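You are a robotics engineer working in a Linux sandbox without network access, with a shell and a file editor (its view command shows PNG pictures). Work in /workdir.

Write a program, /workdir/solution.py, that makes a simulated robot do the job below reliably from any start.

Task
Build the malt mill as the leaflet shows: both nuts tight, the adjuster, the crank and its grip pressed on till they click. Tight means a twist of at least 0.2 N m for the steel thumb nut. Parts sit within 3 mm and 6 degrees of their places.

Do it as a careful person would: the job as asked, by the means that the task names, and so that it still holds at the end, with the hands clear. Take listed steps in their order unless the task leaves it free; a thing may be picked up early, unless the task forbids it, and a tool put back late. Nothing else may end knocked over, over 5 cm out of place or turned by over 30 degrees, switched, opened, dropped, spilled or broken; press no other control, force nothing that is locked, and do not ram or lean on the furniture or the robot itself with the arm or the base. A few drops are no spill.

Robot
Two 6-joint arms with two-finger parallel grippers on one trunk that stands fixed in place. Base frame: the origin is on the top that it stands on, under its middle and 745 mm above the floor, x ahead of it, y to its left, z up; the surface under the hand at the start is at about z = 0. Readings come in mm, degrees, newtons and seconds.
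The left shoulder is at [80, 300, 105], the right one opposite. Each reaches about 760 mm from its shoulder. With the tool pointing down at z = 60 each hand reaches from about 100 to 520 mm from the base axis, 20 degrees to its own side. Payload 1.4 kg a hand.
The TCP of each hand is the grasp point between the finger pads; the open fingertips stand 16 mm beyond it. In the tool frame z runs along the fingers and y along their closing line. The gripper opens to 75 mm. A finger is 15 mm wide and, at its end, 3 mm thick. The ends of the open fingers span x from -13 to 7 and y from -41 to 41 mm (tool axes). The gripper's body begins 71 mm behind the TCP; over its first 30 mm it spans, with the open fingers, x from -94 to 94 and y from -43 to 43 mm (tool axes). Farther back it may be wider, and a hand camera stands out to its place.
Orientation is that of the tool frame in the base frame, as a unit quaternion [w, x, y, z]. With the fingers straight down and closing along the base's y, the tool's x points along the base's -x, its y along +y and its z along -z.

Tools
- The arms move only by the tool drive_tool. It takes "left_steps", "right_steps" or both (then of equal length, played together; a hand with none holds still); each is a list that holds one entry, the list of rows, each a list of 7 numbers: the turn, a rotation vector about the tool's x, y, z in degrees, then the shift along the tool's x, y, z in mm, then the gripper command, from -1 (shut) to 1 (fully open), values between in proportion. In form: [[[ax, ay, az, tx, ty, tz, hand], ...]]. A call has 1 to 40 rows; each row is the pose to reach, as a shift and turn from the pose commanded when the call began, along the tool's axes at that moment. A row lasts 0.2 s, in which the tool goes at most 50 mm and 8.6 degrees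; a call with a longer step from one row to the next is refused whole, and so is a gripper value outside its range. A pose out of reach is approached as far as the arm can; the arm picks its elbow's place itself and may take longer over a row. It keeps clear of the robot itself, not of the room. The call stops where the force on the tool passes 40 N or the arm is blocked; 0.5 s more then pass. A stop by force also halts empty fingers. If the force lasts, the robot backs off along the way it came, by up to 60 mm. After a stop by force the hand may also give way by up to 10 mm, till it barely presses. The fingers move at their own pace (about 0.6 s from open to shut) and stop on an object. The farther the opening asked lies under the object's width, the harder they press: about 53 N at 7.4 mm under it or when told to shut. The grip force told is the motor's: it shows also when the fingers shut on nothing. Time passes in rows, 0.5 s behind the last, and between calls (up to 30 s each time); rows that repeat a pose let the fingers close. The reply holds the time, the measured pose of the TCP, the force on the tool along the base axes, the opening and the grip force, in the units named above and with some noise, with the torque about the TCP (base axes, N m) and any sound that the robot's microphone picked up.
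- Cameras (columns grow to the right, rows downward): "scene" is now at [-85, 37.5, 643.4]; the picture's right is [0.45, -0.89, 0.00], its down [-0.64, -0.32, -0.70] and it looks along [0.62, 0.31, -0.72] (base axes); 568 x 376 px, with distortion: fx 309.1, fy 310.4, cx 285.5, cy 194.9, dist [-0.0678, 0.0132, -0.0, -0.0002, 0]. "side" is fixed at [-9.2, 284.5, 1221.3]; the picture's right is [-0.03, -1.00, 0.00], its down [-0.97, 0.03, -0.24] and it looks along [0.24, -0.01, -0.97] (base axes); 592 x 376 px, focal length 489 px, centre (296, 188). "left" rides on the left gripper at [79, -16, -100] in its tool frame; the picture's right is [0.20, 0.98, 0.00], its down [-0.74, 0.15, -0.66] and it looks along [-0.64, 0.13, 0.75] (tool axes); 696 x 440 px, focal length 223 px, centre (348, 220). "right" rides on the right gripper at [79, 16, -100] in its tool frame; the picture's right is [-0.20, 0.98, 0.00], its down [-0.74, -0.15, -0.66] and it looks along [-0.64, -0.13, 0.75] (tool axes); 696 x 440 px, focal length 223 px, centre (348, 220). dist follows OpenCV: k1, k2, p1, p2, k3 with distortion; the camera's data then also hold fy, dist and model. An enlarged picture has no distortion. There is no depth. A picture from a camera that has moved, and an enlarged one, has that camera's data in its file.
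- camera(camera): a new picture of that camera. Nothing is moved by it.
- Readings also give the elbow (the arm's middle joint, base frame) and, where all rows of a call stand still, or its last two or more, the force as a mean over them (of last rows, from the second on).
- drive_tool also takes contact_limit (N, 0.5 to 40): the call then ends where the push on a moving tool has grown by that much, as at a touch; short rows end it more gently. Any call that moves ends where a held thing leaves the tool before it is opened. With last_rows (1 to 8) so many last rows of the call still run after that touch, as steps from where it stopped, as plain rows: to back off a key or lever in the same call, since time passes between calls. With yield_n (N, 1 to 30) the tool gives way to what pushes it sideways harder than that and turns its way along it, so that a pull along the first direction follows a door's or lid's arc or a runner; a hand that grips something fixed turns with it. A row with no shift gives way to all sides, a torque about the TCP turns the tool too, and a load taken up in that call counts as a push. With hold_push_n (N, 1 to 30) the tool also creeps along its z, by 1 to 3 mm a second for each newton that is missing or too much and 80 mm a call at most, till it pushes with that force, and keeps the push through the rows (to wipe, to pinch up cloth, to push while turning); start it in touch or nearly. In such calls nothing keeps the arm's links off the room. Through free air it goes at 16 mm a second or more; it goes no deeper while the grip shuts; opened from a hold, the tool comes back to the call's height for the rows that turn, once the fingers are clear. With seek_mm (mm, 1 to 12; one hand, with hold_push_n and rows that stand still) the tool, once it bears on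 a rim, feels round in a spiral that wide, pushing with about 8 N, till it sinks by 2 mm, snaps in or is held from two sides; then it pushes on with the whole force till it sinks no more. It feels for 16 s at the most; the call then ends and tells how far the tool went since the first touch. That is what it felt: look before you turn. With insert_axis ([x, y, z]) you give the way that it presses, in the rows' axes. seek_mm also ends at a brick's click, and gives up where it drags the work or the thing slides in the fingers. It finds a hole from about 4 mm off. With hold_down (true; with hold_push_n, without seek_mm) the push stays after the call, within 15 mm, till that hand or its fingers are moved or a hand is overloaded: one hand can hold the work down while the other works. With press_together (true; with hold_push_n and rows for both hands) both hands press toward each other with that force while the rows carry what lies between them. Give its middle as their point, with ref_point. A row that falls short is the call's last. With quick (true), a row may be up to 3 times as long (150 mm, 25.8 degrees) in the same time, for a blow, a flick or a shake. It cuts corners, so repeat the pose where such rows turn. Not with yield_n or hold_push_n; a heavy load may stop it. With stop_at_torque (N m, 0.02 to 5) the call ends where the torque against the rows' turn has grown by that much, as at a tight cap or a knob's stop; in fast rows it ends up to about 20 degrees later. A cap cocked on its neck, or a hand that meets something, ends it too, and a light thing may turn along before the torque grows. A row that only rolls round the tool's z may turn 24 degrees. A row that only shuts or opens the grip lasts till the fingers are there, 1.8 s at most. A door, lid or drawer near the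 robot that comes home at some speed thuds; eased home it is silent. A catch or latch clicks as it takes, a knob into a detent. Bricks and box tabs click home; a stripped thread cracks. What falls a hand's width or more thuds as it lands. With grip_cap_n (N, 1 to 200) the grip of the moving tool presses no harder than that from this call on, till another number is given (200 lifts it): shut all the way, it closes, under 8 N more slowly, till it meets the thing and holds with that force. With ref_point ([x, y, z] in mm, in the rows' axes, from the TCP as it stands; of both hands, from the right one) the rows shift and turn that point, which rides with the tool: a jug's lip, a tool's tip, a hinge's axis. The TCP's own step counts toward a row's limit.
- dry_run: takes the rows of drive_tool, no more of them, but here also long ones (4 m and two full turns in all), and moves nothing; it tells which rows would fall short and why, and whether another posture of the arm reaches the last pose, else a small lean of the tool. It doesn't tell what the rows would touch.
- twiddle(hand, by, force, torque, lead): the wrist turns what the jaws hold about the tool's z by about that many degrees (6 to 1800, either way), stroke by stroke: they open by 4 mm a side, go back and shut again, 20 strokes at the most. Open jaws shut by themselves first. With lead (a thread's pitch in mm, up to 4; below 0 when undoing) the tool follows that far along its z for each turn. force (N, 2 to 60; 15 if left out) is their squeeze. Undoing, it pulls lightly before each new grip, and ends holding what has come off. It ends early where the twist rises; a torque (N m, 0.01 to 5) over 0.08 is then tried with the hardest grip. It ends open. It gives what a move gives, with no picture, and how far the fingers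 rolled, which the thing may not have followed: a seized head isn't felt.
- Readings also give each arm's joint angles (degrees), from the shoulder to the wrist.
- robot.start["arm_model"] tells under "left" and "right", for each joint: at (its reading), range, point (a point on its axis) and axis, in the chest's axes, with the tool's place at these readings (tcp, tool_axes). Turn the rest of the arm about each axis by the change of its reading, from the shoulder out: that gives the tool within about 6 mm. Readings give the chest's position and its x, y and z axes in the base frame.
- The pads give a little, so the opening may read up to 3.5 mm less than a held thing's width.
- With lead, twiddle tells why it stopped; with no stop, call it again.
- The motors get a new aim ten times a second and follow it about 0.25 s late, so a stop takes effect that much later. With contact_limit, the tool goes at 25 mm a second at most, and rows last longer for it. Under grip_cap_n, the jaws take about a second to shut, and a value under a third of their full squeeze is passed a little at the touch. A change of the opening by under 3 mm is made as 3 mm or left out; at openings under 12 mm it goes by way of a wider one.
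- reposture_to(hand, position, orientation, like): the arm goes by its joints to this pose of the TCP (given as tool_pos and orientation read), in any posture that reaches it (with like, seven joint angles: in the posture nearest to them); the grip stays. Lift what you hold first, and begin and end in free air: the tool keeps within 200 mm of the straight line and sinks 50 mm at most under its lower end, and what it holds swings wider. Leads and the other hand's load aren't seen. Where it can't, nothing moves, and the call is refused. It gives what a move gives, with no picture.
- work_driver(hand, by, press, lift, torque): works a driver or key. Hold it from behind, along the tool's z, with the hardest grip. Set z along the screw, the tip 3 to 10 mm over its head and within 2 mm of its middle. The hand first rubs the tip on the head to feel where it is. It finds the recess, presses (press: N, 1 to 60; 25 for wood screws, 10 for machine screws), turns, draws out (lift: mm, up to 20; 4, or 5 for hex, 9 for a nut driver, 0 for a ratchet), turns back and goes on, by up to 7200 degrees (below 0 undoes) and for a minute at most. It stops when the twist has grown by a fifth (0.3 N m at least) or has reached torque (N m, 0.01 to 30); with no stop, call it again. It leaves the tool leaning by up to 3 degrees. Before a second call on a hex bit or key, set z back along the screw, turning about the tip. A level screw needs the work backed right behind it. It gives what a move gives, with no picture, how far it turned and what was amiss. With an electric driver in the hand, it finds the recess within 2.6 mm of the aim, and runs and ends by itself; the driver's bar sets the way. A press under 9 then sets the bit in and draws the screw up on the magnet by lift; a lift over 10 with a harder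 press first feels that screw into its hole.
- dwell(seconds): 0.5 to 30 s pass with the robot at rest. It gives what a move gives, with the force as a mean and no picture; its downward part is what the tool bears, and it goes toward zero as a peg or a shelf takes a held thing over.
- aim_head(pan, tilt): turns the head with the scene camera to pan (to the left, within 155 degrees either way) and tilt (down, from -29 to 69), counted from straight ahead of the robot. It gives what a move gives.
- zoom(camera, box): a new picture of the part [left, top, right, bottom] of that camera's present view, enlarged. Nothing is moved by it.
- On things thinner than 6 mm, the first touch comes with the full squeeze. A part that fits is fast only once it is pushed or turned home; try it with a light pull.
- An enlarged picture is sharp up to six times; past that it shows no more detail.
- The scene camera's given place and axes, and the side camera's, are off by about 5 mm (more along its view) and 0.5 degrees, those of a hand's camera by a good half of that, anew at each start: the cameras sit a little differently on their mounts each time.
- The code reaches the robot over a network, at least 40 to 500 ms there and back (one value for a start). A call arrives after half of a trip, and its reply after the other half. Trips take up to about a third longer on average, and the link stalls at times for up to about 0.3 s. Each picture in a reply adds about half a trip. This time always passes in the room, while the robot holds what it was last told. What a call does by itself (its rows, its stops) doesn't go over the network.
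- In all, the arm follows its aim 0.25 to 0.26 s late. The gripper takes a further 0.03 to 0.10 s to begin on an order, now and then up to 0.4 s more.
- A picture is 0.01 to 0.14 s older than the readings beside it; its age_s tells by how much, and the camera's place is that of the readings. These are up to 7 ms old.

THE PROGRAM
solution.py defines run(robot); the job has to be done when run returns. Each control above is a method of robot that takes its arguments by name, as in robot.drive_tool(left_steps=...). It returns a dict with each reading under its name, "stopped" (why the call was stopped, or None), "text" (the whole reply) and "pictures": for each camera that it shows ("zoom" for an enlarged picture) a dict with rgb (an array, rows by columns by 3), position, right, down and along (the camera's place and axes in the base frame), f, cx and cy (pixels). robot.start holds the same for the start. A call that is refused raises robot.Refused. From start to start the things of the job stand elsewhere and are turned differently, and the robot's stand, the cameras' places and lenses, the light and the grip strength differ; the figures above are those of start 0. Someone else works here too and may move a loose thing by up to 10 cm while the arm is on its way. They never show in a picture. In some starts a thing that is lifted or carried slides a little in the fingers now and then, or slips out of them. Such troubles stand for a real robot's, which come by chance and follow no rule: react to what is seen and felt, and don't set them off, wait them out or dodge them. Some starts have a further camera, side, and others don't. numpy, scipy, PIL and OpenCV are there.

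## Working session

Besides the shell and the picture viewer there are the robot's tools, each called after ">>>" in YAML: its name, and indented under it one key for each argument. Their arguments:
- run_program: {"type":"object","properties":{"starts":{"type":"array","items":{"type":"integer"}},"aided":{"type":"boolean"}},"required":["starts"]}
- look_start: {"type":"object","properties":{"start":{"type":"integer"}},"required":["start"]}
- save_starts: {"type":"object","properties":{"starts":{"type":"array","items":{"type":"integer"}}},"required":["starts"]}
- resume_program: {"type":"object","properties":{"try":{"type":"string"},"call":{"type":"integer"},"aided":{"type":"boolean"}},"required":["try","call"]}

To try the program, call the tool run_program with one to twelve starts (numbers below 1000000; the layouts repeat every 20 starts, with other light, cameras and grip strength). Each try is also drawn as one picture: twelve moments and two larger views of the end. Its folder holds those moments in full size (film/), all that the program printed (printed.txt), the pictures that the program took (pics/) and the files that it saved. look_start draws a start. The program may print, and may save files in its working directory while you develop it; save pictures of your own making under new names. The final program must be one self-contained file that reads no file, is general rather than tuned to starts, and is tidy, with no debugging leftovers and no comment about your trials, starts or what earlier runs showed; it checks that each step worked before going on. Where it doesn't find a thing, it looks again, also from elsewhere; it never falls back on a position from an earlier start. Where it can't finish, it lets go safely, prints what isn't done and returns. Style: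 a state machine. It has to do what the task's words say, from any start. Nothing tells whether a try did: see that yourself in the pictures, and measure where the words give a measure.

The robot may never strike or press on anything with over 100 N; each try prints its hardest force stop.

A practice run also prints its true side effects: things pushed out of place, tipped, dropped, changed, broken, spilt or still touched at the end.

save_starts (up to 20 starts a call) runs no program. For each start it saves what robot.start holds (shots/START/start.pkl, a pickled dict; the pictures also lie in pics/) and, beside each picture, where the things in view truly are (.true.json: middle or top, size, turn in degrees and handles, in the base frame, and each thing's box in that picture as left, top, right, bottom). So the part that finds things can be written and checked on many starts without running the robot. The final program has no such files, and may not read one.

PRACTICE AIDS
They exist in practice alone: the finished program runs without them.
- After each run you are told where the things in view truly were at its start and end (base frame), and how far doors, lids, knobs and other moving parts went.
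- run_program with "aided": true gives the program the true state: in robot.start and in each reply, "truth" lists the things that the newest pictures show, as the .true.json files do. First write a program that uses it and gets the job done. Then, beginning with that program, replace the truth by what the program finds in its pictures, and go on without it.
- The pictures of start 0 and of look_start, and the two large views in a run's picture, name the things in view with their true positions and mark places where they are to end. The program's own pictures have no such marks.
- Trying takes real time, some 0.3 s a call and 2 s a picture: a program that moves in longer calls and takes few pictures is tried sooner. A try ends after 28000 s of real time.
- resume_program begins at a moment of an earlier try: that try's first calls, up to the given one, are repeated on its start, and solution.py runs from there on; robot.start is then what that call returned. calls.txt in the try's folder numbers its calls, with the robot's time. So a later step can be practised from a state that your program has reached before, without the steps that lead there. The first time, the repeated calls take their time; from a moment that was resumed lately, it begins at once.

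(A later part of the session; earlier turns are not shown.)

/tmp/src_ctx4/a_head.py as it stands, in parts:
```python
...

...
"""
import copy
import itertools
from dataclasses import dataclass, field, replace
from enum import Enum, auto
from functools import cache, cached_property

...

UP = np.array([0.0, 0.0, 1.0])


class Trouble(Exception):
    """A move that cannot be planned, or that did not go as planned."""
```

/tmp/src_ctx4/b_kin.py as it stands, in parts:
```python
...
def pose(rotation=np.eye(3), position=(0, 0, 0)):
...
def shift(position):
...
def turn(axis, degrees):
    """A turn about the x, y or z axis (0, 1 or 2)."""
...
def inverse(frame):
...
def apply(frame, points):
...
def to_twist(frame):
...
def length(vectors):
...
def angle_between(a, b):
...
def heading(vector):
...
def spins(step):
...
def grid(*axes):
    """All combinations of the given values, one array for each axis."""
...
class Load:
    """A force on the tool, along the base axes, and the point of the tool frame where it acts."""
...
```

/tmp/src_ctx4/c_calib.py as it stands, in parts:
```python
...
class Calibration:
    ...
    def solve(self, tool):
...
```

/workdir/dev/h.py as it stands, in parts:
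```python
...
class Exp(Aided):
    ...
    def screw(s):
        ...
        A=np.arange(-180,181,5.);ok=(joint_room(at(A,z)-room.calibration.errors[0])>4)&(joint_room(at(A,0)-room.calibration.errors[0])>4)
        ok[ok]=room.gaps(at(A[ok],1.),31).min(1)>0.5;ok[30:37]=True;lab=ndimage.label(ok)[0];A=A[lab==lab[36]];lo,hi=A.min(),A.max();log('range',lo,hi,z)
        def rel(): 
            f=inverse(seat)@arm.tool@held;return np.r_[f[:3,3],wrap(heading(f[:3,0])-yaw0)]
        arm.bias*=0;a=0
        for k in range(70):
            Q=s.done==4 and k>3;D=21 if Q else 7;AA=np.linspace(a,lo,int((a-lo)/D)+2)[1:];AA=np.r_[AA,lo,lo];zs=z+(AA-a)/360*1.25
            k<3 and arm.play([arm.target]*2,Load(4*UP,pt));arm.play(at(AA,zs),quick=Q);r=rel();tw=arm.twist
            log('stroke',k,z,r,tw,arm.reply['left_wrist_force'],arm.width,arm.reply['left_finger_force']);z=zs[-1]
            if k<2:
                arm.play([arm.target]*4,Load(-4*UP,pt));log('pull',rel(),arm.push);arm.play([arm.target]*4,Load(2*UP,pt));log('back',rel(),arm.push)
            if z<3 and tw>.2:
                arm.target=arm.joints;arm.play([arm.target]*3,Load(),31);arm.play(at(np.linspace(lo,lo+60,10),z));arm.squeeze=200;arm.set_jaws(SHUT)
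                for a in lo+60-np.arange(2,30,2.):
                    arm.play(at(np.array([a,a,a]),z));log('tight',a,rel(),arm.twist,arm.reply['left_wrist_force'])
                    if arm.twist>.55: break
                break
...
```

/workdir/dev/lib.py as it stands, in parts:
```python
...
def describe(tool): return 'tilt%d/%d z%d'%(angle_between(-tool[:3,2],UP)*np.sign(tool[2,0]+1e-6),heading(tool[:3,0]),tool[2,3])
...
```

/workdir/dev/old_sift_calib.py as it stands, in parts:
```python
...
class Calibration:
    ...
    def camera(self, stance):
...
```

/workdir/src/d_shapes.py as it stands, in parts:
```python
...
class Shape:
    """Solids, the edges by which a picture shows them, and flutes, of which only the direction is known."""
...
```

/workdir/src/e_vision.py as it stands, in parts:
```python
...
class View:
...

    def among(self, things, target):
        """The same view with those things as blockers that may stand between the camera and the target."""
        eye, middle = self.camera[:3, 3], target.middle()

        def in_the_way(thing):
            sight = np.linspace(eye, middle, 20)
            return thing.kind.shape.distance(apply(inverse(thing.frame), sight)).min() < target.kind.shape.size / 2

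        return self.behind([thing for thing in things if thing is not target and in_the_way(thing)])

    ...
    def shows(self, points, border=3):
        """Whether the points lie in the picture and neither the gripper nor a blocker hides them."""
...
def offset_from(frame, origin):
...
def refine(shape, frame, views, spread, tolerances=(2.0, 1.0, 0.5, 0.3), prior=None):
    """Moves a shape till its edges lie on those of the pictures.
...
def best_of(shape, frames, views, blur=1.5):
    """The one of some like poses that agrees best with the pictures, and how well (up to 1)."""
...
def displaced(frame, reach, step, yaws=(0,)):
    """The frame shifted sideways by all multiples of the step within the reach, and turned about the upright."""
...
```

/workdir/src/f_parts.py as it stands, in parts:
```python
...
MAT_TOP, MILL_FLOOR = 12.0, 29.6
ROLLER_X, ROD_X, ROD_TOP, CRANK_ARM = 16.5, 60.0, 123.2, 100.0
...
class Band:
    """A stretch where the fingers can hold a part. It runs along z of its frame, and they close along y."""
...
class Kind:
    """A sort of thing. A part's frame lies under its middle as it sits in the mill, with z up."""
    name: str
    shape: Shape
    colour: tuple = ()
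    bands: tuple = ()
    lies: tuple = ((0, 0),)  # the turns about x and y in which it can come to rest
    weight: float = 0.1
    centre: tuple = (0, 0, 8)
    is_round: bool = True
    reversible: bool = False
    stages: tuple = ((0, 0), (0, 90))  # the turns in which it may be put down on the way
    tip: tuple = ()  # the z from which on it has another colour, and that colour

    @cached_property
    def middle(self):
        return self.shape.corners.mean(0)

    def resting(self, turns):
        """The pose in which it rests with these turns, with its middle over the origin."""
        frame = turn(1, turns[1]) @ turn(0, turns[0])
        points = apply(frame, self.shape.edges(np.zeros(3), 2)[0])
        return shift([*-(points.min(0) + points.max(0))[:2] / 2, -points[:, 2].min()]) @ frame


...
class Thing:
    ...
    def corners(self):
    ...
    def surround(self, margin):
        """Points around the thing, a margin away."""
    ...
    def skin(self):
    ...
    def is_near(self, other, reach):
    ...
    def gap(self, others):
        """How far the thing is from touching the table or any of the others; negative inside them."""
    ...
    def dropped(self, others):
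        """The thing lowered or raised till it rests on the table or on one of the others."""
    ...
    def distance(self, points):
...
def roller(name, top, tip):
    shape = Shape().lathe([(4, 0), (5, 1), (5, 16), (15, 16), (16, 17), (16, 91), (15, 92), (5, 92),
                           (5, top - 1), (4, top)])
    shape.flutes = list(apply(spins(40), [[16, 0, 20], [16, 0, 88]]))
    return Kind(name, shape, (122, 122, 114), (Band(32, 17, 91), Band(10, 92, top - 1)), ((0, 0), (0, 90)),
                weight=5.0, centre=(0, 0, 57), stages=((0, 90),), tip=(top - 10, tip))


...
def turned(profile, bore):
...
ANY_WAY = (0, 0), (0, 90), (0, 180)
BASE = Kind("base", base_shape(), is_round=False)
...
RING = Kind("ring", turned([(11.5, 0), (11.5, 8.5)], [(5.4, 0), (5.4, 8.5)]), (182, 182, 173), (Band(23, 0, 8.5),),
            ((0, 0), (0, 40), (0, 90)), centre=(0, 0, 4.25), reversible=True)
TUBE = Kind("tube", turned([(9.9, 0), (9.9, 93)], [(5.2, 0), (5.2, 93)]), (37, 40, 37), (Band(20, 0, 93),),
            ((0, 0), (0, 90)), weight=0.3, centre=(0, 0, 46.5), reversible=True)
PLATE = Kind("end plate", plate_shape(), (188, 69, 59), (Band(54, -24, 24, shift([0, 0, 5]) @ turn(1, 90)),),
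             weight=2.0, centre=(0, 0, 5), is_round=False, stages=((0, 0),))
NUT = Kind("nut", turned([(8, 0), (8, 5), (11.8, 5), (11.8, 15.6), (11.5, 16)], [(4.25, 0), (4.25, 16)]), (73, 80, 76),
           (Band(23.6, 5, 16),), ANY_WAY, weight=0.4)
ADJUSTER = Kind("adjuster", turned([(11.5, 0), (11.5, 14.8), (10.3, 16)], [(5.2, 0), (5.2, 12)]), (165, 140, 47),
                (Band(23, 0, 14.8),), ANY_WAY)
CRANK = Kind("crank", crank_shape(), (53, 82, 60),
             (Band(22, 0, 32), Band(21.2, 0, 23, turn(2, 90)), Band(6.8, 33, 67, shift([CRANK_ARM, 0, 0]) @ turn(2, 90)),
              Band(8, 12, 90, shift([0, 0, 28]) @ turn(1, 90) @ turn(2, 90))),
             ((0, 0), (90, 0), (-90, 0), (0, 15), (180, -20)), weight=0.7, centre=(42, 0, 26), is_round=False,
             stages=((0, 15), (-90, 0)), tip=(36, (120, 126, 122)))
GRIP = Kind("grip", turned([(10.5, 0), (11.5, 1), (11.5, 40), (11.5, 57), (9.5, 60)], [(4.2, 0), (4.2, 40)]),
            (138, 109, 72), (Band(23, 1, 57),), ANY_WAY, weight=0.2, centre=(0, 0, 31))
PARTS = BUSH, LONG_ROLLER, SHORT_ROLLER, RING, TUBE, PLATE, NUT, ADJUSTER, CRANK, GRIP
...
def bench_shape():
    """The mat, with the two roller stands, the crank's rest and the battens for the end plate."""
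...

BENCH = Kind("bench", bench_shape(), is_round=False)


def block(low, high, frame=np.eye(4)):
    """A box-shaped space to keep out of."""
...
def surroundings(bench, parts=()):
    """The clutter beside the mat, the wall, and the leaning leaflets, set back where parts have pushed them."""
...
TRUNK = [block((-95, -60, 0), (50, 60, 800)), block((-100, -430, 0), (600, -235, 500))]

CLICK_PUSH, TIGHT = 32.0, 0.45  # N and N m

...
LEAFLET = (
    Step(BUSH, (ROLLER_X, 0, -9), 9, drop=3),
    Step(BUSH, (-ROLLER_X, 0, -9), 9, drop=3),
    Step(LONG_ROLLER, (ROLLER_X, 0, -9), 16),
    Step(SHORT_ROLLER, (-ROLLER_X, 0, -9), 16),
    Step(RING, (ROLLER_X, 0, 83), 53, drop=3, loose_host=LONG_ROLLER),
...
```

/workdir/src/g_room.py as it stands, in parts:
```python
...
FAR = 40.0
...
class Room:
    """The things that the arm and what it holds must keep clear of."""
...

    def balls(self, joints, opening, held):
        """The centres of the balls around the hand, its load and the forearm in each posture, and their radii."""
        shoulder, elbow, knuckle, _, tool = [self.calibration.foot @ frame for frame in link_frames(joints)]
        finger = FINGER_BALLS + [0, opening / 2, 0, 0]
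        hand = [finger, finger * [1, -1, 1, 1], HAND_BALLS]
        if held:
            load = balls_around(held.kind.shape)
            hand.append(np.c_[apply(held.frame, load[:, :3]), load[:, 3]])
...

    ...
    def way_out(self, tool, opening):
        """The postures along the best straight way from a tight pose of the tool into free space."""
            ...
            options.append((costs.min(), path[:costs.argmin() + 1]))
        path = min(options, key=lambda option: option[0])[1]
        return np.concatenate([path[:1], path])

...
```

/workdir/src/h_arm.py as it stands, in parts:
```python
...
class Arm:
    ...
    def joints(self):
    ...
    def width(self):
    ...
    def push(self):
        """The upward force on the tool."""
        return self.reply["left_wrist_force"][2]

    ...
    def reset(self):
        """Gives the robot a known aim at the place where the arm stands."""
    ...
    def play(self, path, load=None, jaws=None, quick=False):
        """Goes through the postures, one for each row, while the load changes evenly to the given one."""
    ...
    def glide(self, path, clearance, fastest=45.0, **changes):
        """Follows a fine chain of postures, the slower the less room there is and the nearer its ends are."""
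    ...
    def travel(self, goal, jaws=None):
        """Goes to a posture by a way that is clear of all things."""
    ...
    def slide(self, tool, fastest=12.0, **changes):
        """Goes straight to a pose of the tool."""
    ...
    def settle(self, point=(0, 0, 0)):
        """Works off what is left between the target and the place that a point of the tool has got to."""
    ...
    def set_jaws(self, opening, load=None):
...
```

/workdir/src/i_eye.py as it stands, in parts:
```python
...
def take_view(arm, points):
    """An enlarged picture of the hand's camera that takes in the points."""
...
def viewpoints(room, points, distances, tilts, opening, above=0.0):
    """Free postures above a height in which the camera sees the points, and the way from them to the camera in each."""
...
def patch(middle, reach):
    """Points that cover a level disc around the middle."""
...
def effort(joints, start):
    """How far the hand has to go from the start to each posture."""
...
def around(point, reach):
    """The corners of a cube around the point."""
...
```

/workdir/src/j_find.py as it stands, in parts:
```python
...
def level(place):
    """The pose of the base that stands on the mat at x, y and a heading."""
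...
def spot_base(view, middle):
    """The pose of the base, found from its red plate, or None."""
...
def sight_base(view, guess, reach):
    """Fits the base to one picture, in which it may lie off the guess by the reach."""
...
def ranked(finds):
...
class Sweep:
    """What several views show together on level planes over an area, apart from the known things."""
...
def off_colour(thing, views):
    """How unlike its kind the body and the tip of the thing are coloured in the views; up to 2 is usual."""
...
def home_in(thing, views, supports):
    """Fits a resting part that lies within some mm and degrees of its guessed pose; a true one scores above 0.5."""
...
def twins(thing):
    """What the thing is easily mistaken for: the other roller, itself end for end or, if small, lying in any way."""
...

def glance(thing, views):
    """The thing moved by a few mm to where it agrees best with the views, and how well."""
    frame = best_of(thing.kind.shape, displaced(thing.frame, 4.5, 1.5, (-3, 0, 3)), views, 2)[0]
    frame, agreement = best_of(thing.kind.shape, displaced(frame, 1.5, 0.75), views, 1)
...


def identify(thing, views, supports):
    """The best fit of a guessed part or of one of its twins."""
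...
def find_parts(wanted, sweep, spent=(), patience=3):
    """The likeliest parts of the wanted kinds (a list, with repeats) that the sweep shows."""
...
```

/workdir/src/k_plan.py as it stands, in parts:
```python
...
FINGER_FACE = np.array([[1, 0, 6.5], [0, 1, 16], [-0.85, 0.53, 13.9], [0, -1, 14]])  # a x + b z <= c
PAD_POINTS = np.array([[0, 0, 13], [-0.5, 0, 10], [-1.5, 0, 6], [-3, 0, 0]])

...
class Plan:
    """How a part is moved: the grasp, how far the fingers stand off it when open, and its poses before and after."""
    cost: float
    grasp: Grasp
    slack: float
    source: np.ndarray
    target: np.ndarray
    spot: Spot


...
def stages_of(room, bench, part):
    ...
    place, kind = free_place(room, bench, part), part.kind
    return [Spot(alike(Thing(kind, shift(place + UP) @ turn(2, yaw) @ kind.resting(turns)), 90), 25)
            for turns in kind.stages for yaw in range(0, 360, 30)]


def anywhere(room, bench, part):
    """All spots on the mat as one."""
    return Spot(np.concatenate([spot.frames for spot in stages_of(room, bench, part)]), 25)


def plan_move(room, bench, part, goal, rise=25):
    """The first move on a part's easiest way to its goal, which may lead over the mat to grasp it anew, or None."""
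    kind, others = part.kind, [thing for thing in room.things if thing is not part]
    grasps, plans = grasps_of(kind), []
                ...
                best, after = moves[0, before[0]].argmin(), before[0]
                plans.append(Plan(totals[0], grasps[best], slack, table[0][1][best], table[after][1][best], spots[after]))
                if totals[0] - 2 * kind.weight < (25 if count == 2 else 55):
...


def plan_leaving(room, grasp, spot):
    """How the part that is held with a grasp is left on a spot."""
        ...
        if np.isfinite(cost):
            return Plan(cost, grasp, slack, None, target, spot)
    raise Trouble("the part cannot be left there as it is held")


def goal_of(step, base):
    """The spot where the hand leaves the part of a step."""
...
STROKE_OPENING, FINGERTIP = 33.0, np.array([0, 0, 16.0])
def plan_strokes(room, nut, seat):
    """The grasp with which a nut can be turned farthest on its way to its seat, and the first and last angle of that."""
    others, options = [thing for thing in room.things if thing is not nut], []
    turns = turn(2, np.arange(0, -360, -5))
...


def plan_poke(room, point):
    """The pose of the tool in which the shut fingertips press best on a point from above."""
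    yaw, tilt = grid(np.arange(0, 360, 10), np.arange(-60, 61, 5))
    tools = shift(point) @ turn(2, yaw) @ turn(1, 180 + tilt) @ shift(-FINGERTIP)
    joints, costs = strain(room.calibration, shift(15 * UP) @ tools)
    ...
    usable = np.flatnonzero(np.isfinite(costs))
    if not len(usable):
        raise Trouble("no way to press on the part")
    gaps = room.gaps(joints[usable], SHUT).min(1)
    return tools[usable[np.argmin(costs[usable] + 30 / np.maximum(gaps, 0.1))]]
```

```bash
cd /workdir; cp -r src /tmp/src_ctx5; cat > src/l_hand.py <<'EOF'


# ---------------------------------------------------------------- looking closely

def spread_along(frame, deviations):
    """The covariance of a twist whose standard deviations are given along the axes of a frame."""
    axes = np.kron(np.eye(2), frame[:3, :3])
    return axes @ np.diag(np.square(deviations, dtype=float)) @ axes.T


def refit(thing, views, spread, pivot=None):
    """The thing's pose after it is moved onto its edges in the views, about the pivot, and the support for that."""
    pivot = thing.kind.middle if pivot is None else pivot
    fit = refine(Shape().add(thing.kind.shape, -pivot), thing.frame @ shift(pivot), views, spread,
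                 (1.5, 1.0, 0.6, 0.3, 0.2))
    return fit.frame @ shift(-pivot), fit.support


class Mill:
    """The base and the parts that sit on it."""

    def __init__(self, base):
        self.base, self.parts = base, []

    def seat(self, step):
        return self.base.frame @ shift(step.seat)

    def swung(self, frame, angles):
        """A pose turned about the crank's axis."""
        axis = self.base.frame @ shift([ROLLER_X, 0, 0])
        return axis @ turn(2, angles) @ inverse(axis) @ frame

    def whole(self):
        shape = Shape().add(BASE.shape, np.zeros(3))
        for part in self.parts:
            if part.kind not in (CRANK, GRIP):
                shape.add(part.kind.shape, apply(inverse(self.base.frame), part.frame[:3, 3]))
        return Thing(Kind("mill", shape), self.base.frame)

    def move_to(self, frame):
        move = level([*frame[:2, 3], heading(frame[:3, 0])]) @ inverse(self.base.frame)
        for thing in (self.base, *self.parts):
            thing.frame = move @ thing.frame

    def search(self, view):
        """Finds the mill in a wide view, where it may have been pushed by a hand's width."""
        shape, frame = self.whole().kind.shape, self.base.frame
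        leads = [best_of(shape, displaced(frame, 112, 4, [yaw]), [view], 4) for yaw in range(-36, 37, 4)]
        leads = [frame] + [lead for lead, _ in sorted(leads, key=lambda lead: -lead[1])[:3]]
        fits = [refine(shape, lead, [view], [0.3, 0.3, 3, 5, 5, 1], (4, 2.5, 1.5, 1, 0.6)) for lead in leads]
        log("search", [10 * fit.support for fit in fits], views=[view], things=[Thing(Kind("mill", shape), max(fits, key=lambda fit: fit.support).frame)])
        self.move_to(max(fits, key=lambda fit: fit.support).frame)

    def locate(self, views):
        """Corrects the mill's place by views that show much of it, and returns how it lies off that in them."""
        whole = self.whole()
        whole.frame = best_of(whole.kind.shape, displaced(whole.frame, 5, 1, (-3, -1.5, 0, 1.5, 3)), views[:1], 1.5)[0]
        frame, support = refit(whole, views, [0.3, 0.3, 1, 2, 2, 1], 40 * UP)
        log("mill", support, offset_from(frame, self.base.frame), views=views, things=[Thing(whole.kind, frame)])
        if support < 0.2:
            raise Trouble("the mill is not where it was")
        self.move_to(frame)
        return frame @ inverse(self.base.frame)

    def offset(self, views):
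        """How the mill lies off its place, by the little that the calibration misses in the posture of the views."""
        whole = self.whole()
        frame, support = refit(whole, views, [0.15, 0.15, 0.25, 0.7, 0.7, 0.7], 60 * UP)
        log("offset", support, offset_from(frame, self.base.frame), views=views, things=[Thing(whole.kind, frame)])
        return frame @ inverse(self.base.frame), support


# ---------------------------------------------------------------- the skills of the hand

PECKS = [(0, 0, 0)] * 3 + [*apply(spins(60), [1.3, 0, 0])[[0, 3, 1, 4, 2, 5]], (0, 0, 0), *apply(spins(36), [2.4, 0, 0])]
THREAD_PITCH = 1.25


class Hand:
    """Takes, carries and fits parts, guided by its camera."""

    def __init__(self, arm):
        self.arm, self.room, self.grasp = arm, arm.room, None

    def carried(self):
        """The held part, where it is in the room."""
        return Thing(self.room.held.kind, self.arm.tool @ self.room.held.frame)

    def look(self, points):
        return take_view(self.arm, points)

    def look_from(self, points, distances, tilts, apart_from=(), above=0.0):
        """Goes to a near viewpoint with a free sight, unlike those of some views, and takes a picture of the points."""
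        middle = points.mean(0)
        for leeway in (0, 15, 45):
            postures, ways = viewpoints(self.room, points, (distances[0], distances[1] + 3 * leeway),
                                        (max(tilts[0] - leeway, 0), min(tilts[1] + leeway, 80)), self.arm.width, above)
            if len(postures) > (leeway < 45) * 5:
                break
        else:
            raise Trouble("no place to look from")
        costs, sights = effort(postures, self.arm.target), middle + ways[:, None] * np.arange(10, 150, 10)[:, None]
        for view in apart_from:
            costs += 12 * np.maximum(35 - angle_between(ways, view.camera[:3, 3] - middle), 0)
        for thing in self.room.things:
            if not thing.is_block and thing.distance(middle) > 0:
                costs += 80 * np.sum(thing.distance(sights) < 6, 1)
        self.arm.travel(postures[costs.argmin()])
        return self.look(points)

    def follow(self, path, fastest=10.0):
        self.arm.glide(path, np.full(len(path), FAR), fastest)

    def back_off(self):
        self.follow(self.room.way_out(self.room.calibration.tool(self.arm.target), self.arm.width))

    def come_in(self, tool, opening):
        """Goes to a tight pose of the tool by its best straight way in."""
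        path = self.room.way_out(tool, opening)
        self.arm.travel(path[-1], opening)
        self.follow(path[::-1], 6)

    def study(self, part):
        """Looks at a resting part from two sides; returns what it turns out to be, and a view of its surroundings."""
        distances, others = np.add((120, 170), part.kind.shape.size / 3), self.room.without(part)
        views = [self.look_from(part.surround(18), distances, (0, 25))]
        wide = self.look(part.surround(60))
        views.append(self.look_from(part.surround(18), distances, (30, 50), views))
        views = [view.among(others, part) for view in views]
        leads = ranked(glance(guess.dropped(others), views, 16) for guess in [part] + twins(part))
        find = ranked(identify(lead.thing.dropped(others), views, others) for lead in leads[:2])[0]
        log("study", part.kind.name, find.thing.kind.name, find.score, offset_from(find.thing.frame, part.frame), views=views, things=[find.thing])
        return find, wide

    def sight(self, part, expected):
        """Takes one more picture of a resting part and corrects its pose, which may have changed a little."""
        views, tilt = [self.look(part.surround(8)).among(self.room.things, part)], 2 if abs(expected[2, 2]) < 0.99 else 0.3
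        frame, support = refit(Thing(part.kind, expected), views, [tilt / 2, tilt / 2, 1, 0.8, 0.8, 0.6])
        moved = best_of(part.kind.shape, displaced(expected, 7, 1, (-4, 0, 4)), views, 1)[0]
        other = refit(Thing(part.kind, moved), views, [tilt, tilt, 3, 2, 2, 0.6])
        if other[1] > support + 0.08:
            frame, support = other
        log("sight", part.kind.name, support, other[1], offset_from(frame, expected), views=views, things=[Thing(part.kind, frame)])
        part.frame = frame
        if support < 0.22 or length(offset_from(frame, expected)[3:]) > 4.5:
            raise Trouble(f"the {part.kind.name} is not where it was")

    def close_in(self, part, plan):
        """Puts the open fingers around a part, looking at it on the way."""
        arm, room = self.arm, self.room
        part.frame = plan.source
        path = room.way_out(part.frame @ plan.grasp.frame, plan.opening)
        away = room.calibration.tool(path[-1])[:3, 3] - room.calibration.tool(path[0])[:3, 3]
        arm.travel(path[-1], plan.opening)
        for share in (0.55, 0):
            self.sight(part, plan.source)
            arm.slide(shift(share * away) @ part.frame @ plan.grasp.frame, 6)
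            arm.settle()
        self.sight(part, plan.source)
        miss = apply(part.frame @ plan.grasp.frame - arm.tool, PAD_POINTS[1])
        log("miss", miss, arm.lag(), arm.width)
        if length(miss) > 3.2:
            raise Trouble(f"the fingers do not get around the {part.kind.name}")

    def take(self, part, plan):
        """Grasps a part as planned and lifts it."""
        arm, room, self.grasp = self.arm, self.room, plan.grasp
        self.close_in(part, plan)
        held = inverse(arm.tool) @ part.frame
        arm.set_jaws(SHUT)
        log("shut", arm.width, arm.reply["left_finger_force"], arm.lag())
        self.check_hold()
        room.things.remove(part)
        room.held = Thing(part.kind, shift([0, -apply(held @ plan.grasp.frame, PAD_POINTS[1])[1], 0]) @ held)
        arm.play([arm.target] * 2, self.weight())
        if plan.rise > LIFT:
            arm.slide(shift(plan.rise * UP) @ arm.tool, 6)
        self.back_off()
        log("lifted", arm.lag(), arm.reply["left_wrist_force"])
        self.sight_held()

    def weight(self):
        held = self.room.held
        return Load(-held.kind.weight * UP, apply(held.frame, held.kind.centre)) if held else Load()

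    def is_holding(self):
        return self.grasp.width - 4.5 < self.arm.width < self.grasp.width + 2

    def check_hold(self):
        if not self.is_holding():
            raise Trouble("the fingers do not hold the part")

    def sight_held(self, views=()):
        """Corrects the pose of the part between the fingers, where it may have slid or turned."""
        self.check_hold()
        views = views or [self.look(self.carried().surround(6))]
        part, tool, pad = self.carried(), views[-1].tool, PAD_POINTS[1]
        views, pivot = [view.among(self.room.things, part) for view in views], apply(inverse(self.room.held.frame), pad)
        angle, aside, deep = grid(np.arange(-30, 31, 2.5), np.arange(-8, 9), np.arange(-6, 7, 3))
        slips = shift(pad + np.outer(aside, (0.8, 0, 0.6)) + np.outer(deep, (-0.6, 0, 0.8))) @ turn(1, angle) @ shift(-pad)
        slipped = best_of(part.kind.shape, tool @ slips @ self.room.held.frame, views[:1], 1.2)[0]
        frame, support = refit(part, views, spread_along(tool, [1, 2, 1, 0.7, 0.7, 0.7]), pivot)
        other = refit(Thing(part.kind, slipped), views, spread_along(tool, [2, 4, 2, 2.5, 0.7, 2.5]), pivot)
        if other[1] > support + 0.04:
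            frame, support = other
        log("held", support, other[1], offset_from(inverse(tool) @ frame, self.room.held.frame), self.arm.width, views=views, things=[Thing(part.kind, frame)])
        if support < 0.15:
            raise Trouble(f"the {part.kind.name} is not to be seen between the fingers")
        self.room.held.frame = inverse(tool) @ frame

    def bring(self, plan, height):
        """Carries the held part to a height over its spot; returns the plan, made anew if the part has slid."""
        arm, room, path = self.arm, self.room, None
        for _ in range(4):
            slip = to_twist(room.held.frame @ plan.grasp.frame)
            if length(slip[:3]) > 6 or length(slip[3:]) > 3.5:
                plan = plan_leaving(room, replace(self.grasp, frame=inverse(room.held.frame)), plan.spot)
                log("replanned", slip, plan.cost)
            elif path is not None:
                break
            path = room.way_out(plan.spot.lift(height) @ plan.target @ inverse(room.held.frame), arm.width)
            arm.travel(path[-1])
            self.sight_held()
        arm.slide(plan.spot.lift(height) @ plan.target @ inverse(room.held.frame), 6)
        return plan

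    def line_up(self, mill, step):
        """Looks at the held part and at the mouth of its seat; returns how the mill and that mouth lie off."""
        mouth = apply(mill.seat(step), step.entry * UP)
        views = [self.look(np.concatenate([around(mouth, 50), self.carried().corners()])), self.look(around(mouth, 22))]
        self.sight_held(views)
        views = [view.behind([self.carried()]) for view in views]
        (fix, support), sway = mill.offset(views), np.zeros(3)
        for host in mill.parts:
            if host.kind is step.loose_host:
                views = [view.behind(view.blockers + [part for part in mill.parts if part is not host]) for view in views]
                frame, spread = fix @ host.frame, [0.5, 0.5] + [0.05] * 4
                if host.kind is CRANK:
                    frame, spread = best_of(CRANK.shape, frame @ turn(2, np.arange(-20, 21) / 2), views, 1)[0], [0.5] * 6
                frame, support = refit(Thing(host.kind, frame), views, spread, 8 * UP)
                upright = pose(mill.base.frame[:3, :3], host.frame[:3, 3])
                sway = apply(frame @ inverse(upright) - fix, mouth) * [1, 1, 0]
                log("sway", support, sway, views=views[1:], things=[Thing(host.kind, frame)])
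        if support < 0.1:
            raise Trouble(f"the seat of the {step.kind.name} is not where it was")
        return fix, sway

    def insert(self, mill, step, plan):
        """Lines the held part up over its seat by sight and lowers it, trying around where it catches."""
        arm, room = self.arm, self.room
        fix, sway, trim, height = np.eye(4), np.zeros(3), np.zeros(3), step.entry + 4

        def tool_at(height):
            lift = inverse(plan.target) @ plan.spot.lift(height - step.drop) @ plan.target
            aside = peck - trim + sway * np.clip((height - 9) / 18, 0, 1)
            return shift(aside) @ fix @ plan.target @ lift @ inverse(room.held.frame)

        def go(*heights):
            """Goes through the heights and tells how far off the last the part has ended."""
            arm.play(room.calibration.solve(np.array([tool_at(height) for height in heights + heights[-1:]])))
            self.check_hold()
            log("go", heights[-1], peck, trim, arm.lag(room.held.frame[:3, 3]) - trim, arm.push, arm.clicks)
            return arm.lag(room.held.frame[:3, 3]) - trim

        for attempt, peck in enumerate(PECKS):
            if attempt in (0, 2, 9):
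                fix, sway = self.line_up(mill, step)
            for _ in range(3):
                off = go(height + 2, height + 2, height + 0.5, height - 1)
                trim[:2] += 0.7 * off[:2]
                if length(off[:2]) < 0.7:
                    break
            aim, idle, behind, floor = height - 1, arm.push, off[2], step.slack - 8
            while aim > floor and length(off[:2]) < 4 and (arm.push < idle + 3.5 or off[2] < behind + 2.5):
                below = [mouth for mouth in (step.entry, *step.catches, floor + 5) if mouth < aim + 5]
                last, aim = aim, max(aim - np.clip(aim - max(below, default=0) - 2, 5, 15), floor)
                off = go(*np.linspace(last, aim, 5)[1:])
            if aim + off[2] < step.slack and length(off[:2]) < 5:
                return
            height = step.entry + 4
            if length(off[:2]) < 4 and attempt + 1 < len(PECKS):
                height = min(aim + off[2] + 4, height)
            go(*np.linspace(aim, height, int((height - aim) / 4) + 3)[1:])
        raise Trouble(f"the {step.kind.name} does not go in")

    def press(self, force, point, depth):
        """Presses down at a point of the tool, harder and harder till it clicks or slips, and lets up again."""
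        arm, clicks = self.arm, self.arm.clicks
        arm.target = arm.joints
        for push in np.linspace(0, force, int(force / 5) + 2)[1:]:
            arm.play([arm.target] * 3, Load(push * UP, point))
            log("press", push, arm.lag(point), arm.reply["left_wrist_force"], arm.clicks)
            if arm.clicks > clicks or -arm.lag(point)[2] > depth + 3 or length(arm.lag(point)[:2]) > 6:
                break
        arm.target = arm.joints
        arm.play([arm.target] * 4, self.weight())

    def poke(self, part, force, depth):
        """Presses on top of a part with the shut fingertips."""
        tool = plan_poke(self.room, apply(part.frame @ spins(60 if part.kind.is_round else 180), part.kind.crown))
        self.come_in(shift(6 * UP) @ tool, SHUT)
        self.arm.settle(FINGERTIP)
        self.arm.slide(shift(-2 * UP) @ tool, 3)
        self.press(force, FINGERTIP, depth)
        self.back_off()

    def release(self, opening):
        """Lets go of the held part, first only just, so that it comes to rest; returns the part."""
        arm, part = self.arm, self.carried()
        arm.target, arm.bias = arm.joints, np.zeros(6)
        self.room.held = None
        self.room.things.append(part)
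        arm.play([arm.target] * 8, Load(), min(self.grasp.width + 2.5, opening))
        arm.set_jaws(opening)
        return part

    def put_down(self, plan):
        """Sets the held part on the mat and returns it."""
        plan = self.bring(plan, 3)
        self.arm.slide(shift(-2 * UP) @ plan.target @ inverse(self.room.held.frame), 2)
        log("down", self.arm.lag(), self.arm.push)
        return self.release(plan.opening)

    def gauge(self, mill, step):
        """Looks at a seat from the side, and from further sides if in doubt; returns the part as it is there, or None."""
        part, views, shape = Thing(step.kind, mill.seat(step)), [], step.kind.shape
        for _ in range(3):
            pair = [self.look_from(np.r_[around(part.middle(), 55), part.corners()], (150, 220), (45, 70), views),
                    self.look(np.r_[part.surround(8), part.surround(8) + 12 * UP])]
            bare = [view.behind([part]) for view in pair]
            fix = mill.offset(bare)[0] if views or step.kind is GRIP else mill.locate(bare)
            part.frame, seat = mill.seat(step), mill.seat(step)
            views += [view.moved(inverse(fix)).behind([mill.base] + mill.parts) for view in pair]
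            guesses = mill.swung(seat, np.arange(-15, 16.0)) if step.kind in (CRANK, GRIP) else displaced(seat, 1.5, 1.5)
            guesses = (shift(np.outer(np.arange(-2, min(step.entry, 44), 0.5), UP))[:, None] @ guesses).reshape(-1, 4, 4)
            frame, _ = max([best_of(shape, some, views[1::2], 0.8) for some in np.array_split(guesses, 5)],
                           key=lambda best: best[1])
            frame, support = refit(Thing(step.kind, frame), views[1::2], [1, 1, 1, 0.7, 0.7, 1.5])
            found = Thing(step.kind, frame)
            log("gauge", step.kind.name, support, offset_from(frame, seat), np.array(off_colour(found, views[1::2])), views=views[-1:], things=[found])
            if support > 0.3 and (len(views) > 2 or (found.middle() - part.middle())[2] < SEATED):
                return found
        return None

    def screw(self, mill, step, nut):
        """Turns a nut down its thread, stroke by stroke and looking how far it has got, till it is tight."""
        arm, room, seat, fix = self.arm, self.room, mill.seat(step), np.eye(4)
        grasp, first, last = plan_strokes(room, nut, seat)
        height, axis = (nut.frame - seat)[2, 3], apply(inverse(grasp.frame), NUT.centre)
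        log("strokes", first, last, describe(seat @ turn(2, first) @ grasp.frame), height)

        def tools(angles):
            """The poses of the tool at some angles of the stroke, following the thread."""
            heights = np.maximum(height + THREAD_PITCH * (np.asarray(angles) - first) / 360, 0)
            return fix @ seat @ shift(np.outer(heights, UP)) @ turn(2, angles) @ grasp.frame

        def swing_to(start, end, pace, **changes):
            angles = np.r_[np.linspace(start, end, int(abs(end - start) / pace) + 2)[1:], end]
            arm.play(room.calibration.solve(tools(angles)), **changes)

        def grip(squeeze):
            arm.squeeze = squeeze
            arm.set_jaws(SHUT)
            if abs(arm.width - grasp.width + 1) > 4:
                raise Trouble("the fingers do not hold the nut")
            arm.play([arm.target] * 2, Load(step.push * UP, axis))

        def tighten():
            angle = first
            while angle > last and arm.twist < TIGHT:
                start, angle = angle, angle - np.clip(6 * (TIGHT - arm.twist), 0.7, 3)
                swing_to(start, angle, 2)
                log("tight", angle, arm.twist, arm.reply["left_wrist_force"], arm.lag(axis))
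            return arm.twist >= TIGHT

        self.come_in(tools([first])[0], STROKE_OPENING)
        resists = tight = False
        for stroke in range(int(5000 / (first - last))):
            if stroke % 3 == 0:
                views = [self.look(around(nut.middle(), 45)), self.look(nut.surround(12))]
                fix = mill.offset([view.behind([nut]) for view in views])[0]
                views, heights = [views[1].behind([mill.base] + mill.parts)], np.arange(-1, height + 3, 0.25)
                frame, agreement = best_of(NUT.shape, fix @ seat @ shift(np.outer(heights, UP)), views, 0.7)
                log("nut", agreement, height, (frame - fix @ seat)[2, 3], views=views, things=[Thing(NUT, frame)])
                height = (frame - fix @ seat)[2, 3] if agreement > 0.2 else height
                swing_to(first, first, 1)
            arm.settle(axis)
            grip(FIRM if resists else GENTLE)
            if resists:
                tight, resists = tighten(), False
            else:
                swing_to(first, last, 7)
                resists = arm.twist > 0.1 or height < 0.3 and stroke % 3 == 2
                log("stroke", stroke, height, arm.twist, arm.reply["left_wrist_force"], arm.lag(axis), arm.width, arm.reply["left_finger_force"])
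            arm.target, arm.bias, arm.squeeze = arm.joints, np.zeros(6), FIRM
            arm.set_jaws(STROKE_OPENING, Load())
            nut.frame = seat @ shift(height * UP)
            if tight:
                return
            height += THREAD_PITCH * (last - first) / 360
            swing_to(last, first, 14, quick=True)
        raise Trouble("the nut does not get tight")
EOF
cat > src/m_builder.py <<'EOF'


# ---------------------------------------------------------------- the job

WORKPLACES = (340, 310, 30), (340, 160, 30), (340, 460, 30), (220, 310, 30)
UNKNOWN_HEIGHT = 170.0  # no loose part stands higher
PATIENCE = 8  # how often one step may go wrong


class State(Enum):
    CALIBRATE = auto()
    SURVEY = auto()
    INSPECT = auto()
    GRASP = auto()
    PUT_DOWN = auto()
    INSERT = auto()
    CHECK = auto()
    SCREW = auto()
    PRESS = auto()
    RECOVER = auto()
    REGAIN = auto()
    PARK = auto()
    DONE = auto()


@dataclass
class Progress:
    """How far the present step has got."""
    part: Thing = None
    plan: Plan = None
    placed: bool = False
    fast: bool = False
    efforts: int = 0
    failures: int = 0
    lost_at: np.ndarray = None


class Builder:
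    """The state machine: each state is a method that does its work and returns the next state."""

    def __init__(self, robot):
        self.room = Room()
        self.arm = Arm(robot, self.room)
        self.hand = Hand(self.arm)
        self.state, self.done, self.now = State.CALIBRATE, 0, Progress()
        self.mill = self.bench = None

    @property
    def step(self):
        return LEAFLET[self.done]

    @property
    def loose(self):
        return [thing for thing in self.room.things if thing.kind in PARTS and thing not in self.mill.parts]

    @property
    def missing(self):
        """The kinds of the parts that are still needed and whose places are not known."""
        needed, known = Counter(step.kind for step in LEAFLET[self.done:]), Counter(part.kind for part in self.loose)
        return list((needed - known).elements())

    def arrange(self, loose):
        """Sets up the room with these loose parts in it."""
        fixed = [self.mill.base, self.bench] + surroundings(self.bench.frame, loose) + TRUNK
        self.room.things = fixed + self.mill.parts + loose

    def lose(self, part):
        self.arrange([other for other in self.loose if other is not part])
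        self.now.part, self.now.placed, self.now.lost_at = None, False, part.middle()
        return State.SURVEY

    def advance(self):
        try:
            self.state = getattr(self, self.state.name.lower())()
        except (Trouble, ValueError) as trouble:
            log("TROUBLE", self.done, self.state.name, repr(trouble), "" if isinstance(trouble, Trouble) else traceback.format_exc())
            self.now.failures += 1
            self.state = State.RECOVER if self.now.failures <= PATIENCE else State.PARK
            print(f"step {self.done + 1}: {trouble}")

    def calibrate(self):
        """Finds the mill's base and learns from pictures of it where the hand truly is."""
        arm, room, hand = self.arm, self.room, self.hand
        room.things = [block((100, -250, 0), (700, 950, UNKNOWN_HEIGHT)), block((580, -450, 0), (780, 1050, 600))] + TRUNK
        arm.reset()
        if not self.now.failures:
            arm.glide(np.linspace(arm.target, arm.target + [0, -13, -7, -2, 0, 0], 10), np.full(10, 20.0), jaws=SHUT)
        for place in np.array(WORKPLACES, float):
            view = hand.look_from(patch(place, 200), (380, 430), (0, 12))
            base = spot_base(view, place)
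            if base is not None:
                break
        else:
            raise Trouble("the base is not to be seen")
        sightings = [(view.stance, inverse(view.camera) @ base)]
        room.calibration, base = calibrate(sightings)
        arm.target = arm.joints
        outline = np.r_[np.stack(grid((-112, 0, 112), (-68, 68), [-20]), 1), np.stack(grid((-75, 75), (-15, 15), [128]), 1)]
        postures, chosen = viewpoints(room, apply(base, outline), (240, 320), (0, 45), SHUT)[0], [arm.target]
        for _ in range(11):
            chosen.append(postures[np.min([length((postures - c) * [1, 1, 1, 1, 1, 0.6]) for c in chosen], 0).argmax()])
        del chosen[0]
        while chosen:
            arm.travel(chosen.pop(effort(np.array(chosen), arm.target).argmin()))
            view = hand.look(apply(base, outline))
            fit = sight_base(view, base, 36 if len(sightings) < 5 else 9)
            if fit.support > 0.45:
                sightings.append((view.stance, inverse(view.camera) @ fit.frame))
                room.calibration, base = calibrate(sightings)
                arm.target = arm.joints
        log("cal", len(sightings), np.std([offset_from(room.calibration.tool(room.calibration.joints(s)) @ room.calibration.mount @ m, base) for s, m in sightings], 0), room.calibration.errors[0])
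        if len(sightings) < 9:
            raise Trouble("the base was not seen well enough")
        self.mill, self.bench = Mill(Thing(BASE, base)), Thing(BENCH, base @ BENCH_FROM_BASE)
        self.arrange([])
        return State.SURVEY

    def survey(self):
        """Looks for the missing parts around the place where one was lost, or else for all parts everywhere."""
        room, bench, near, spent = self.room, self.bench, self.now.lost_at, []
        if near is None:
            places = [apply(bench.frame, (x, y, 20)) for row, y in enumerate(np.linspace(-370, 420, 6))
                      for x in (-105, 55, 210)[::(-1) ** row]]
            area, floors = bench.frame[:3, 3] + [[-330, -490, 0], [250, 530, 0]], (0, MAT_TOP, 26)
        else:
            places = apply(spins(72), [70, 0, 0]) + [*near[:2], 20]
            area, floors = near + [[-190], [190]], (0, MAT_TOP, 28, 42, 144)
        self.arm.set_jaws(SHUT)
        views = [self.hand.look_from(patch(place, 125), (290, 350), (0, 10), above=UNKNOWN_HEIGHT + 20) for place in places]
        if near is None:
            bench.frame = refine(BENCH.shape, bench.frame, views, [0.01, 0.01, 0.5, 3, 3, 0.01], (4, 2.5, 1.5, 1, 0.6)).frame
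            self.arrange([])
        self.now.part = self.now.lost_at = None
        LOG.get("views", lambda *a: 0)(views)
        for patience in (3, 6, 12):
            if self.missing:
                finds = find_parts(self.missing, Sweep(views, *area, room.things, floors), spent, patience)
                self.arrange(self.loose + [find.thing for find in finds])
                log("found", [(find.thing.kind.name, round(find.score, 2), find.thing.middle().round().tolist()) for find in finds].__repr__())
                spent += [find.thing for find in finds if find.score < 0.75 and not self.confirm(find.thing)]
        log("missing", [kind.name for kind in self.missing].__repr__())
        if self.missing and near is not None:
            return State.SURVEY
        if self.missing and (not self.done + self.now.failures or all(part.kind is not self.step.kind for part in self.loose)):
            raise Trouble(f"a {self.missing[0].name} is not to be found")
        return State.INSPECT

    def confirm(self, part):
        """Corrects a part and those near it by a close look, and forgets those that are not there; says if it is."""
        find, wide = self.hand.study(part)
        there = find.score > 0.4 and (find.thing.kind is part.kind or find.thing.kind in self.missing)
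        gone = [] if there else [part]
        if there:
            part.kind, part.frame = find.thing.kind, find.thing.frame
        for other in self.loose:
            views = [wide.among(self.room.things, other)]
            if other is not part and other.is_near(part, 45) and views[0].shows(other.skin()).mean() > 0.8:
                find = home_in(other, views, self.room.without(other))
                log("near", other.kind.name, find.score, offset_from(find.thing.frame, other.frame))
                other.frame = find.thing.frame if find.score > 0.6 else other.frame
        self.arrange([other for other in self.loose if other not in gone])
        return there

    def inspect(self):
        """Picks a part for the present step and takes a close look at it."""
        now, parts = self.now, [part for part in self.loose if part.kind is self.step.kind]
        if now.part not in self.loose:
            if not parts:
                return State.SURVEY
            now.part = max(parts, key=lambda part: part.frame[2, 2])
        return State.GRASP if self.confirm(now.part) else self.lose(now.part)

    def grasp(self):
        """Takes the part for the mill, or for the mat if it must be grasped anew or only lies in the way."""
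        now, part, goal = self.now, self.now.part, goal_of(self.step, self.mill.base)
        spot = goal if part.kind is self.step.kind else anywhere(self.room, self.bench, part)
        now.plan = plan_move(self.room, self.bench, part, spot, self.rise_of(part))
        if not now.plan:
            others = [other for other in self.loose if other is not part and (other.is_near(part, 40) or other.kind is part.kind)]
            now.part = self.room.random.choice(others or [part])
            raise Trouble(f"no way to grasp the {part.kind.name}")
        log("PLAN", self.done, part.kind.name, now.plan.cost, now.plan.grasp.width, now.plan.opening, describe(now.plan.source @ now.plan.grasp.frame), describe(now.plan.target @ now.plan.grasp.frame), now.plan.spot is goal)
        self.hand.take(part, now.plan)
        return State.INSERT if now.plan.spot is goal else State.PUT_DOWN

    def rise_of(self, part):
        """How far a part has to be lifted to come free, which is farther where it is caught over its seat."""
        offset = apply(inverse(self.mill.seat(self.step)), part.middle()) - part.kind.middle
        return max(self.step.entry + 5 - offset[2], LIFT) if length(offset[:2]) < 6 else LIFT

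    def put_down(self):
        part = self.hand.put_down(self.now.plan)
        self.now.part, self.now.efforts = part if part.kind is self.step.kind else None, self.now.efforts + 1
        self.hand.back_off()
        if self.now.efforts > 6:
            raise Trouble(f"the {part.kind.name} does not get into a grasp that fits")
        return State.INSPECT

    def insert(self):
        now, step, hand, clicks = self.now, self.step, self.hand, self.arm.clicks
        now.plan = hand.bring(now.plan, step.entry + 4 - step.drop)
        hand.insert(self.mill, step, now.plan)
        hand.press(step.push, self.room.held.frame[:3, 3], step.slack)
        now.placed, now.efforts, now.fast = True, 0, self.arm.clicks > clicks
        now.part = hand.release(now.plan.opening)
        hand.back_off()
        return State.CHECK

    def check(self):
        """Looks whether the part sits in its place, and goes on to the next step only if it does."""
        now, step, mill = self.now, self.step, self.mill
        found = self.hand.gauge(mill, step)
        if not found:
            return self.lose(now.part)
        now.part.frame, seat = found.frame, mill.seat(step)
        height = (found.middle() - apply(seat, step.kind.middle))[2]
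        loose = step.kind is NUT and not now.fast
        if loose or now.efforts < 2 and (height > SEATED or step.clicks and not now.fast):
            now.efforts += 1
            return State.SCREW if step.kind is NUT else State.PRESS
        if height > 2 * SEATED:
            now.placed, now.efforts = step.kind is NUT, 0
            raise Trouble(f"the {step.kind.name} does not go down")
        now.part.frame = seat @ turn(2, heading((inverse(seat) @ found.frame)[:3, 0]) * (step.kind is CRANK))
        mill.parts.append(now.part)
        log("DONE", self.done, step.kind.name, height, self.arm.reply["time_s"])
        self.done, self.now, self.room.dislike = self.done + 1, Progress(), np.zeros((3, 3))
        return State.INSPECT if self.done < len(LEAFLET) else State.PARK

    def screw(self):
        self.hand.screw(self.mill, self.step, self.now.part)
        self.now.fast = True
        self.hand.back_off()
        return State.CHECK

    def press(self):
        step, clicks = self.step, self.arm.clicks
        depth = (self.now.part.frame - self.mill.seat(step))[2, 3]
        self.hand.poke(self.now.part, CLICK_PUSH if step.clicks else 15, depth)
        self.now.fast |= self.arm.clicks > clicks
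        return State.CHECK

    def recover(self):
        """Frees the hand after something went wrong: a held part is left on its seat or put on the mat."""
        now, arm, room, hand = self.now, self.arm, self.room, self.hand
        if not self.mill:
            return State.CALIBRATE
        arm.squeeze, arm.load, room.dislike = FIRM, hand.weight(), room.random.normal(0, 2, (3, 3))
        arm.reset()
        if room.held:
            part = hand.carried()
            offset = apply(inverse(self.mill.seat(self.step)), part.middle()) - part.kind.middle
            on_seat = part.kind is self.step.kind and length(offset[:2]) < 6 and offset[2] < self.step.entry
            if not hand.is_holding():
                room.held, now.part, now.placed, now.lost_at = None, part, on_seat, None if on_seat else part.middle()
                room.things += [part] * int(on_seat)
            elif on_seat or now.failures == PATIENCE and part.gap(room.things) < 5:
                now.part, now.placed = hand.release(hand.grasp.width + 5), on_seat
            else:
                grasp = replace(hand.grasp, frame=inverse(room.held.frame))
                hand.back_off()
                now.part = hand.put_down(plan_leaving(room, grasp, anywhere(room, self.bench, part)))
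        elif arm.jaws == SHUT and arm.width > 3:
            arm.set_jaws(min(arm.width + 7, OPEN), Load())
        arm.play([arm.target], Load())
        hand.back_off()
        return State.REGAIN

    def regain(self):
        """Makes sure of the mill's place and takes up the step again."""
        now, mill, hand = self.now, self.mill, self.hand
        mill.search(hand.look_from(patch(mill.base.frame[:3, 3], 200), (360, 420), (10, 35), above=UNKNOWN_HEIGHT))
        mill.locate([hand.look_from(mill.whole().surround(10), (230, 300), (25, 50))])
        if now.placed:
            return State.CHECK
        return State.SURVEY if now.lost_at is not None or now.failures % 3 == 0 else State.INSPECT

    def park(self):
        """Lets go of what is still held, takes the hand well clear and says what is not done."""
        arm, room, hand = self.arm, self.room, self.hand
        with suppress(Trouble, ValueError):
            arm.reset()
            if room.held:
                arm.slide(shift(hand.carried().dropped(room.things).middle() - hand.carried().middle()) @ arm.tool, 5)
        with suppress(Trouble, ValueError):
            if room.held or arm.jaws == SHUT and arm.width > 3:
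                room.held = None
                arm.set_jaws(min(arm.width + 8, OPEN), Load())
            if self.mill:
                hand.back_off()
                hand.look_from(self.mill.whole().surround(40), (330, 400), (10, 45), above=250)
        undone = [step.kind.name for step in LEAFLET[self.done:]]
        print("Not done: " + ", ".join(undone) if undone else "The mill is built.")
        return State.DONE


def run(robot):
    builder = Builder(robot)
    while builder.state is not State.DONE:
        builder.advance()
EOF
python - <<'EOF'
import re
def sub(f,a,b,n=1):
    s=open('src/'+f).read();assert a in s,(f,a);open('src/'+f,'w').write(s.replace(a,b) if n==0 else s.replace(a,b,n))
sub('a_head.py','import itertools\n','import itertools\nfrom collections import Counter\nfrom contextlib import suppress\n')
sub('e_vision.py','''    def among(self, things, target):''','''    def moved(self, move):
        view = copy.copy(self)
        view.tool, view.camera = move @ self.tool, move @ self.camera
        return view

    def among(self, things, target):''')
sub('g_room.py','''    def balls(self, joints''','''    def without(self, part):
        return [thing for thing in self.things if thing is not part]

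    def balls(self, joints''')
sub('g_room.py','''        path = min(options, key''','''        path = min(options, key''')
sub('j_find.py','''def glance(thing, views):
    """The thing moved by a few mm to where it agrees best with the views, and how well."""
    frame = best_of(thing.kind.shape, displaced(thing.frame, 4.5, 1.5, (-3, 0, 3)), views, 2)[0]''','''def glance(thing, views, reach=4.5):
    """The thing moved within the reach to where it agrees best with the views, and how well."""
    yaws = 3 * np.arange(-(reach // 4), reach // 4 + 1)
    frame = best_of(thing.kind.shape, displaced(thing.frame, reach, 1.5, yaws), views, 2)[0]''')
sub('k_plan.py','''    """How a part is moved: the grasp, how far the fingers stand off it when open, and its poses before and after."""
    cost: float
    grasp: Grasp
    slack: float
    source: np.ndarray
    target: np.ndarray
    spot: Spot
''','''    """How a part is moved: the grasp, how wide the fingers open, its poses before and after, and its way up."""
    cost: float
    grasp: Grasp
    opening: float
    source: np.ndarray
    target: np.ndarray
    spot: Spot
    rise: float = LIFT
''')
sub('k_plan.py','''PAD_POINTS = np''','''LIFT = 25.0
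PAD_POINTS = np''')
sub('k_plan.py','90), 25)','90), LIFT)');sub('k_plan.py','part)]), 25)','part)]), LIFT)');sub('k_plan.py','goal, rise=25)','goal, rise=LIFT)')
sub('k_plan.py','kind, others = part.kind, [thing for thing in room.things if thing is not part]','kind, others = part.kind, room.without(part)')
sub('k_plan.py','others, options = [thing for thing in room.things if thing is not nut], []','others, options = room.without(nut), []')
sub('k_plan.py','''plans.append(Plan(totals[0], grasps[best], slack, table[0][1][best], table[after][1][best], spots[after]))''','''plans.append(Plan(totals[0], grasps[best], grasps[best].width + 2 * slack, table[0][1][best],
                                  table[after][1][best], spots[after], rise))''')
sub('k_plan.py','Plan(cost, grasp, slack, None','Plan(cost, grasp, grasp.width + 2 * slack, None')
sub('k_plan.py','''def plan_poke(room, point):
    """The pose of the tool in which the shut fingertips press best on a point from above."""
    yaw, tilt = grid(np.arange(0, 360, 10), np.arange(-60, 61, 5))
    tools = shift(point) @''','''def plan_poke(room, points):
    """The pose of the tool in which the shut fingertips press best from above on one of the points."""
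    point, yaw, tilt = grid(range(len(points)), np.arange(0, 360, 10), np.arange(-60, 61, 5))
    tools = shift(points[point]) @''')
sub('k_plan.py','''    if not len(usable):
        raise Trouble("no way to press on the part")
    gaps = room.gaps(joints[usable], SHUT).min(1)
''','''    gaps = room.gaps(joints[usable], SHUT).min(1)
    if not np.any(gaps > 1):
        raise Trouble("no way to press on the part")
''')
sub('f_parts.py','''    tip: tuple = ()  # the z from which on it has another colour, and that colour
''','''    tip: tuple = ()  # the z from which on it has another colour, and that colour
    crown: tuple = (8.5, 0, 16)  # where a fingertip can press on it
''')
sub('f_parts.py','tip=(top - 10, tip))','tip=(top - 10, tip), crown=(0, 0, top))')
sub('f_parts.py','centre=(0, 0, 4.25), reversible=True)','centre=(0, 0, 4.25), reversible=True, crown=(8.5, 0, 8.5))')
sub('f_parts.py','centre=(0, 0, 46.5), reversible=True)','centre=(0, 0, 46.5), reversible=True, crown=(7.5, 0, 93))')
sub('f_parts.py','is_round=False, stages=((0, 0),))','is_round=False, stages=((0, 0),), crown=(40, 0, 10))')
sub('f_parts.py','(Band(23, 0, 14.8),), ANY_WAY)','(Band(23, 0, 14.8),), ANY_WAY, crown=(0, 0, 16))')
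sub('f_parts.py','tip=(36, (120, 126, 122)))','tip=(36, (120, 126, 122)), crown=(0, 0, 32))')
sub('f_parts.py','weight=0.2, centre=(0, 0, 31))','weight=0.2, centre=(0, 0, 31), crown=(0, 0, 60))')
sub('f_parts.py','''BENCH = Kind("bench", bench_shape(), is_round=False)
''','''BENCH = Kind("bench", bench_shape(), is_round=False)
BENCH_FROM_BASE = turn(2, -90) @ shift([45, 0, -MAT_TOP - MILL_FLOOR])
''')
sub('f_parts.py','CLICK_PUSH, TIGHT = 32.0, 0.45  # N and N m','CLICK_PUSH, TIGHT, SEATED = 32.0, 0.45, 1.4  # N, N m and mm')
sub('m_builder.py','for x in (-105, 55, 210)','for x in (-195, -35, 120)')
EOF
```

```text
(no output)
```

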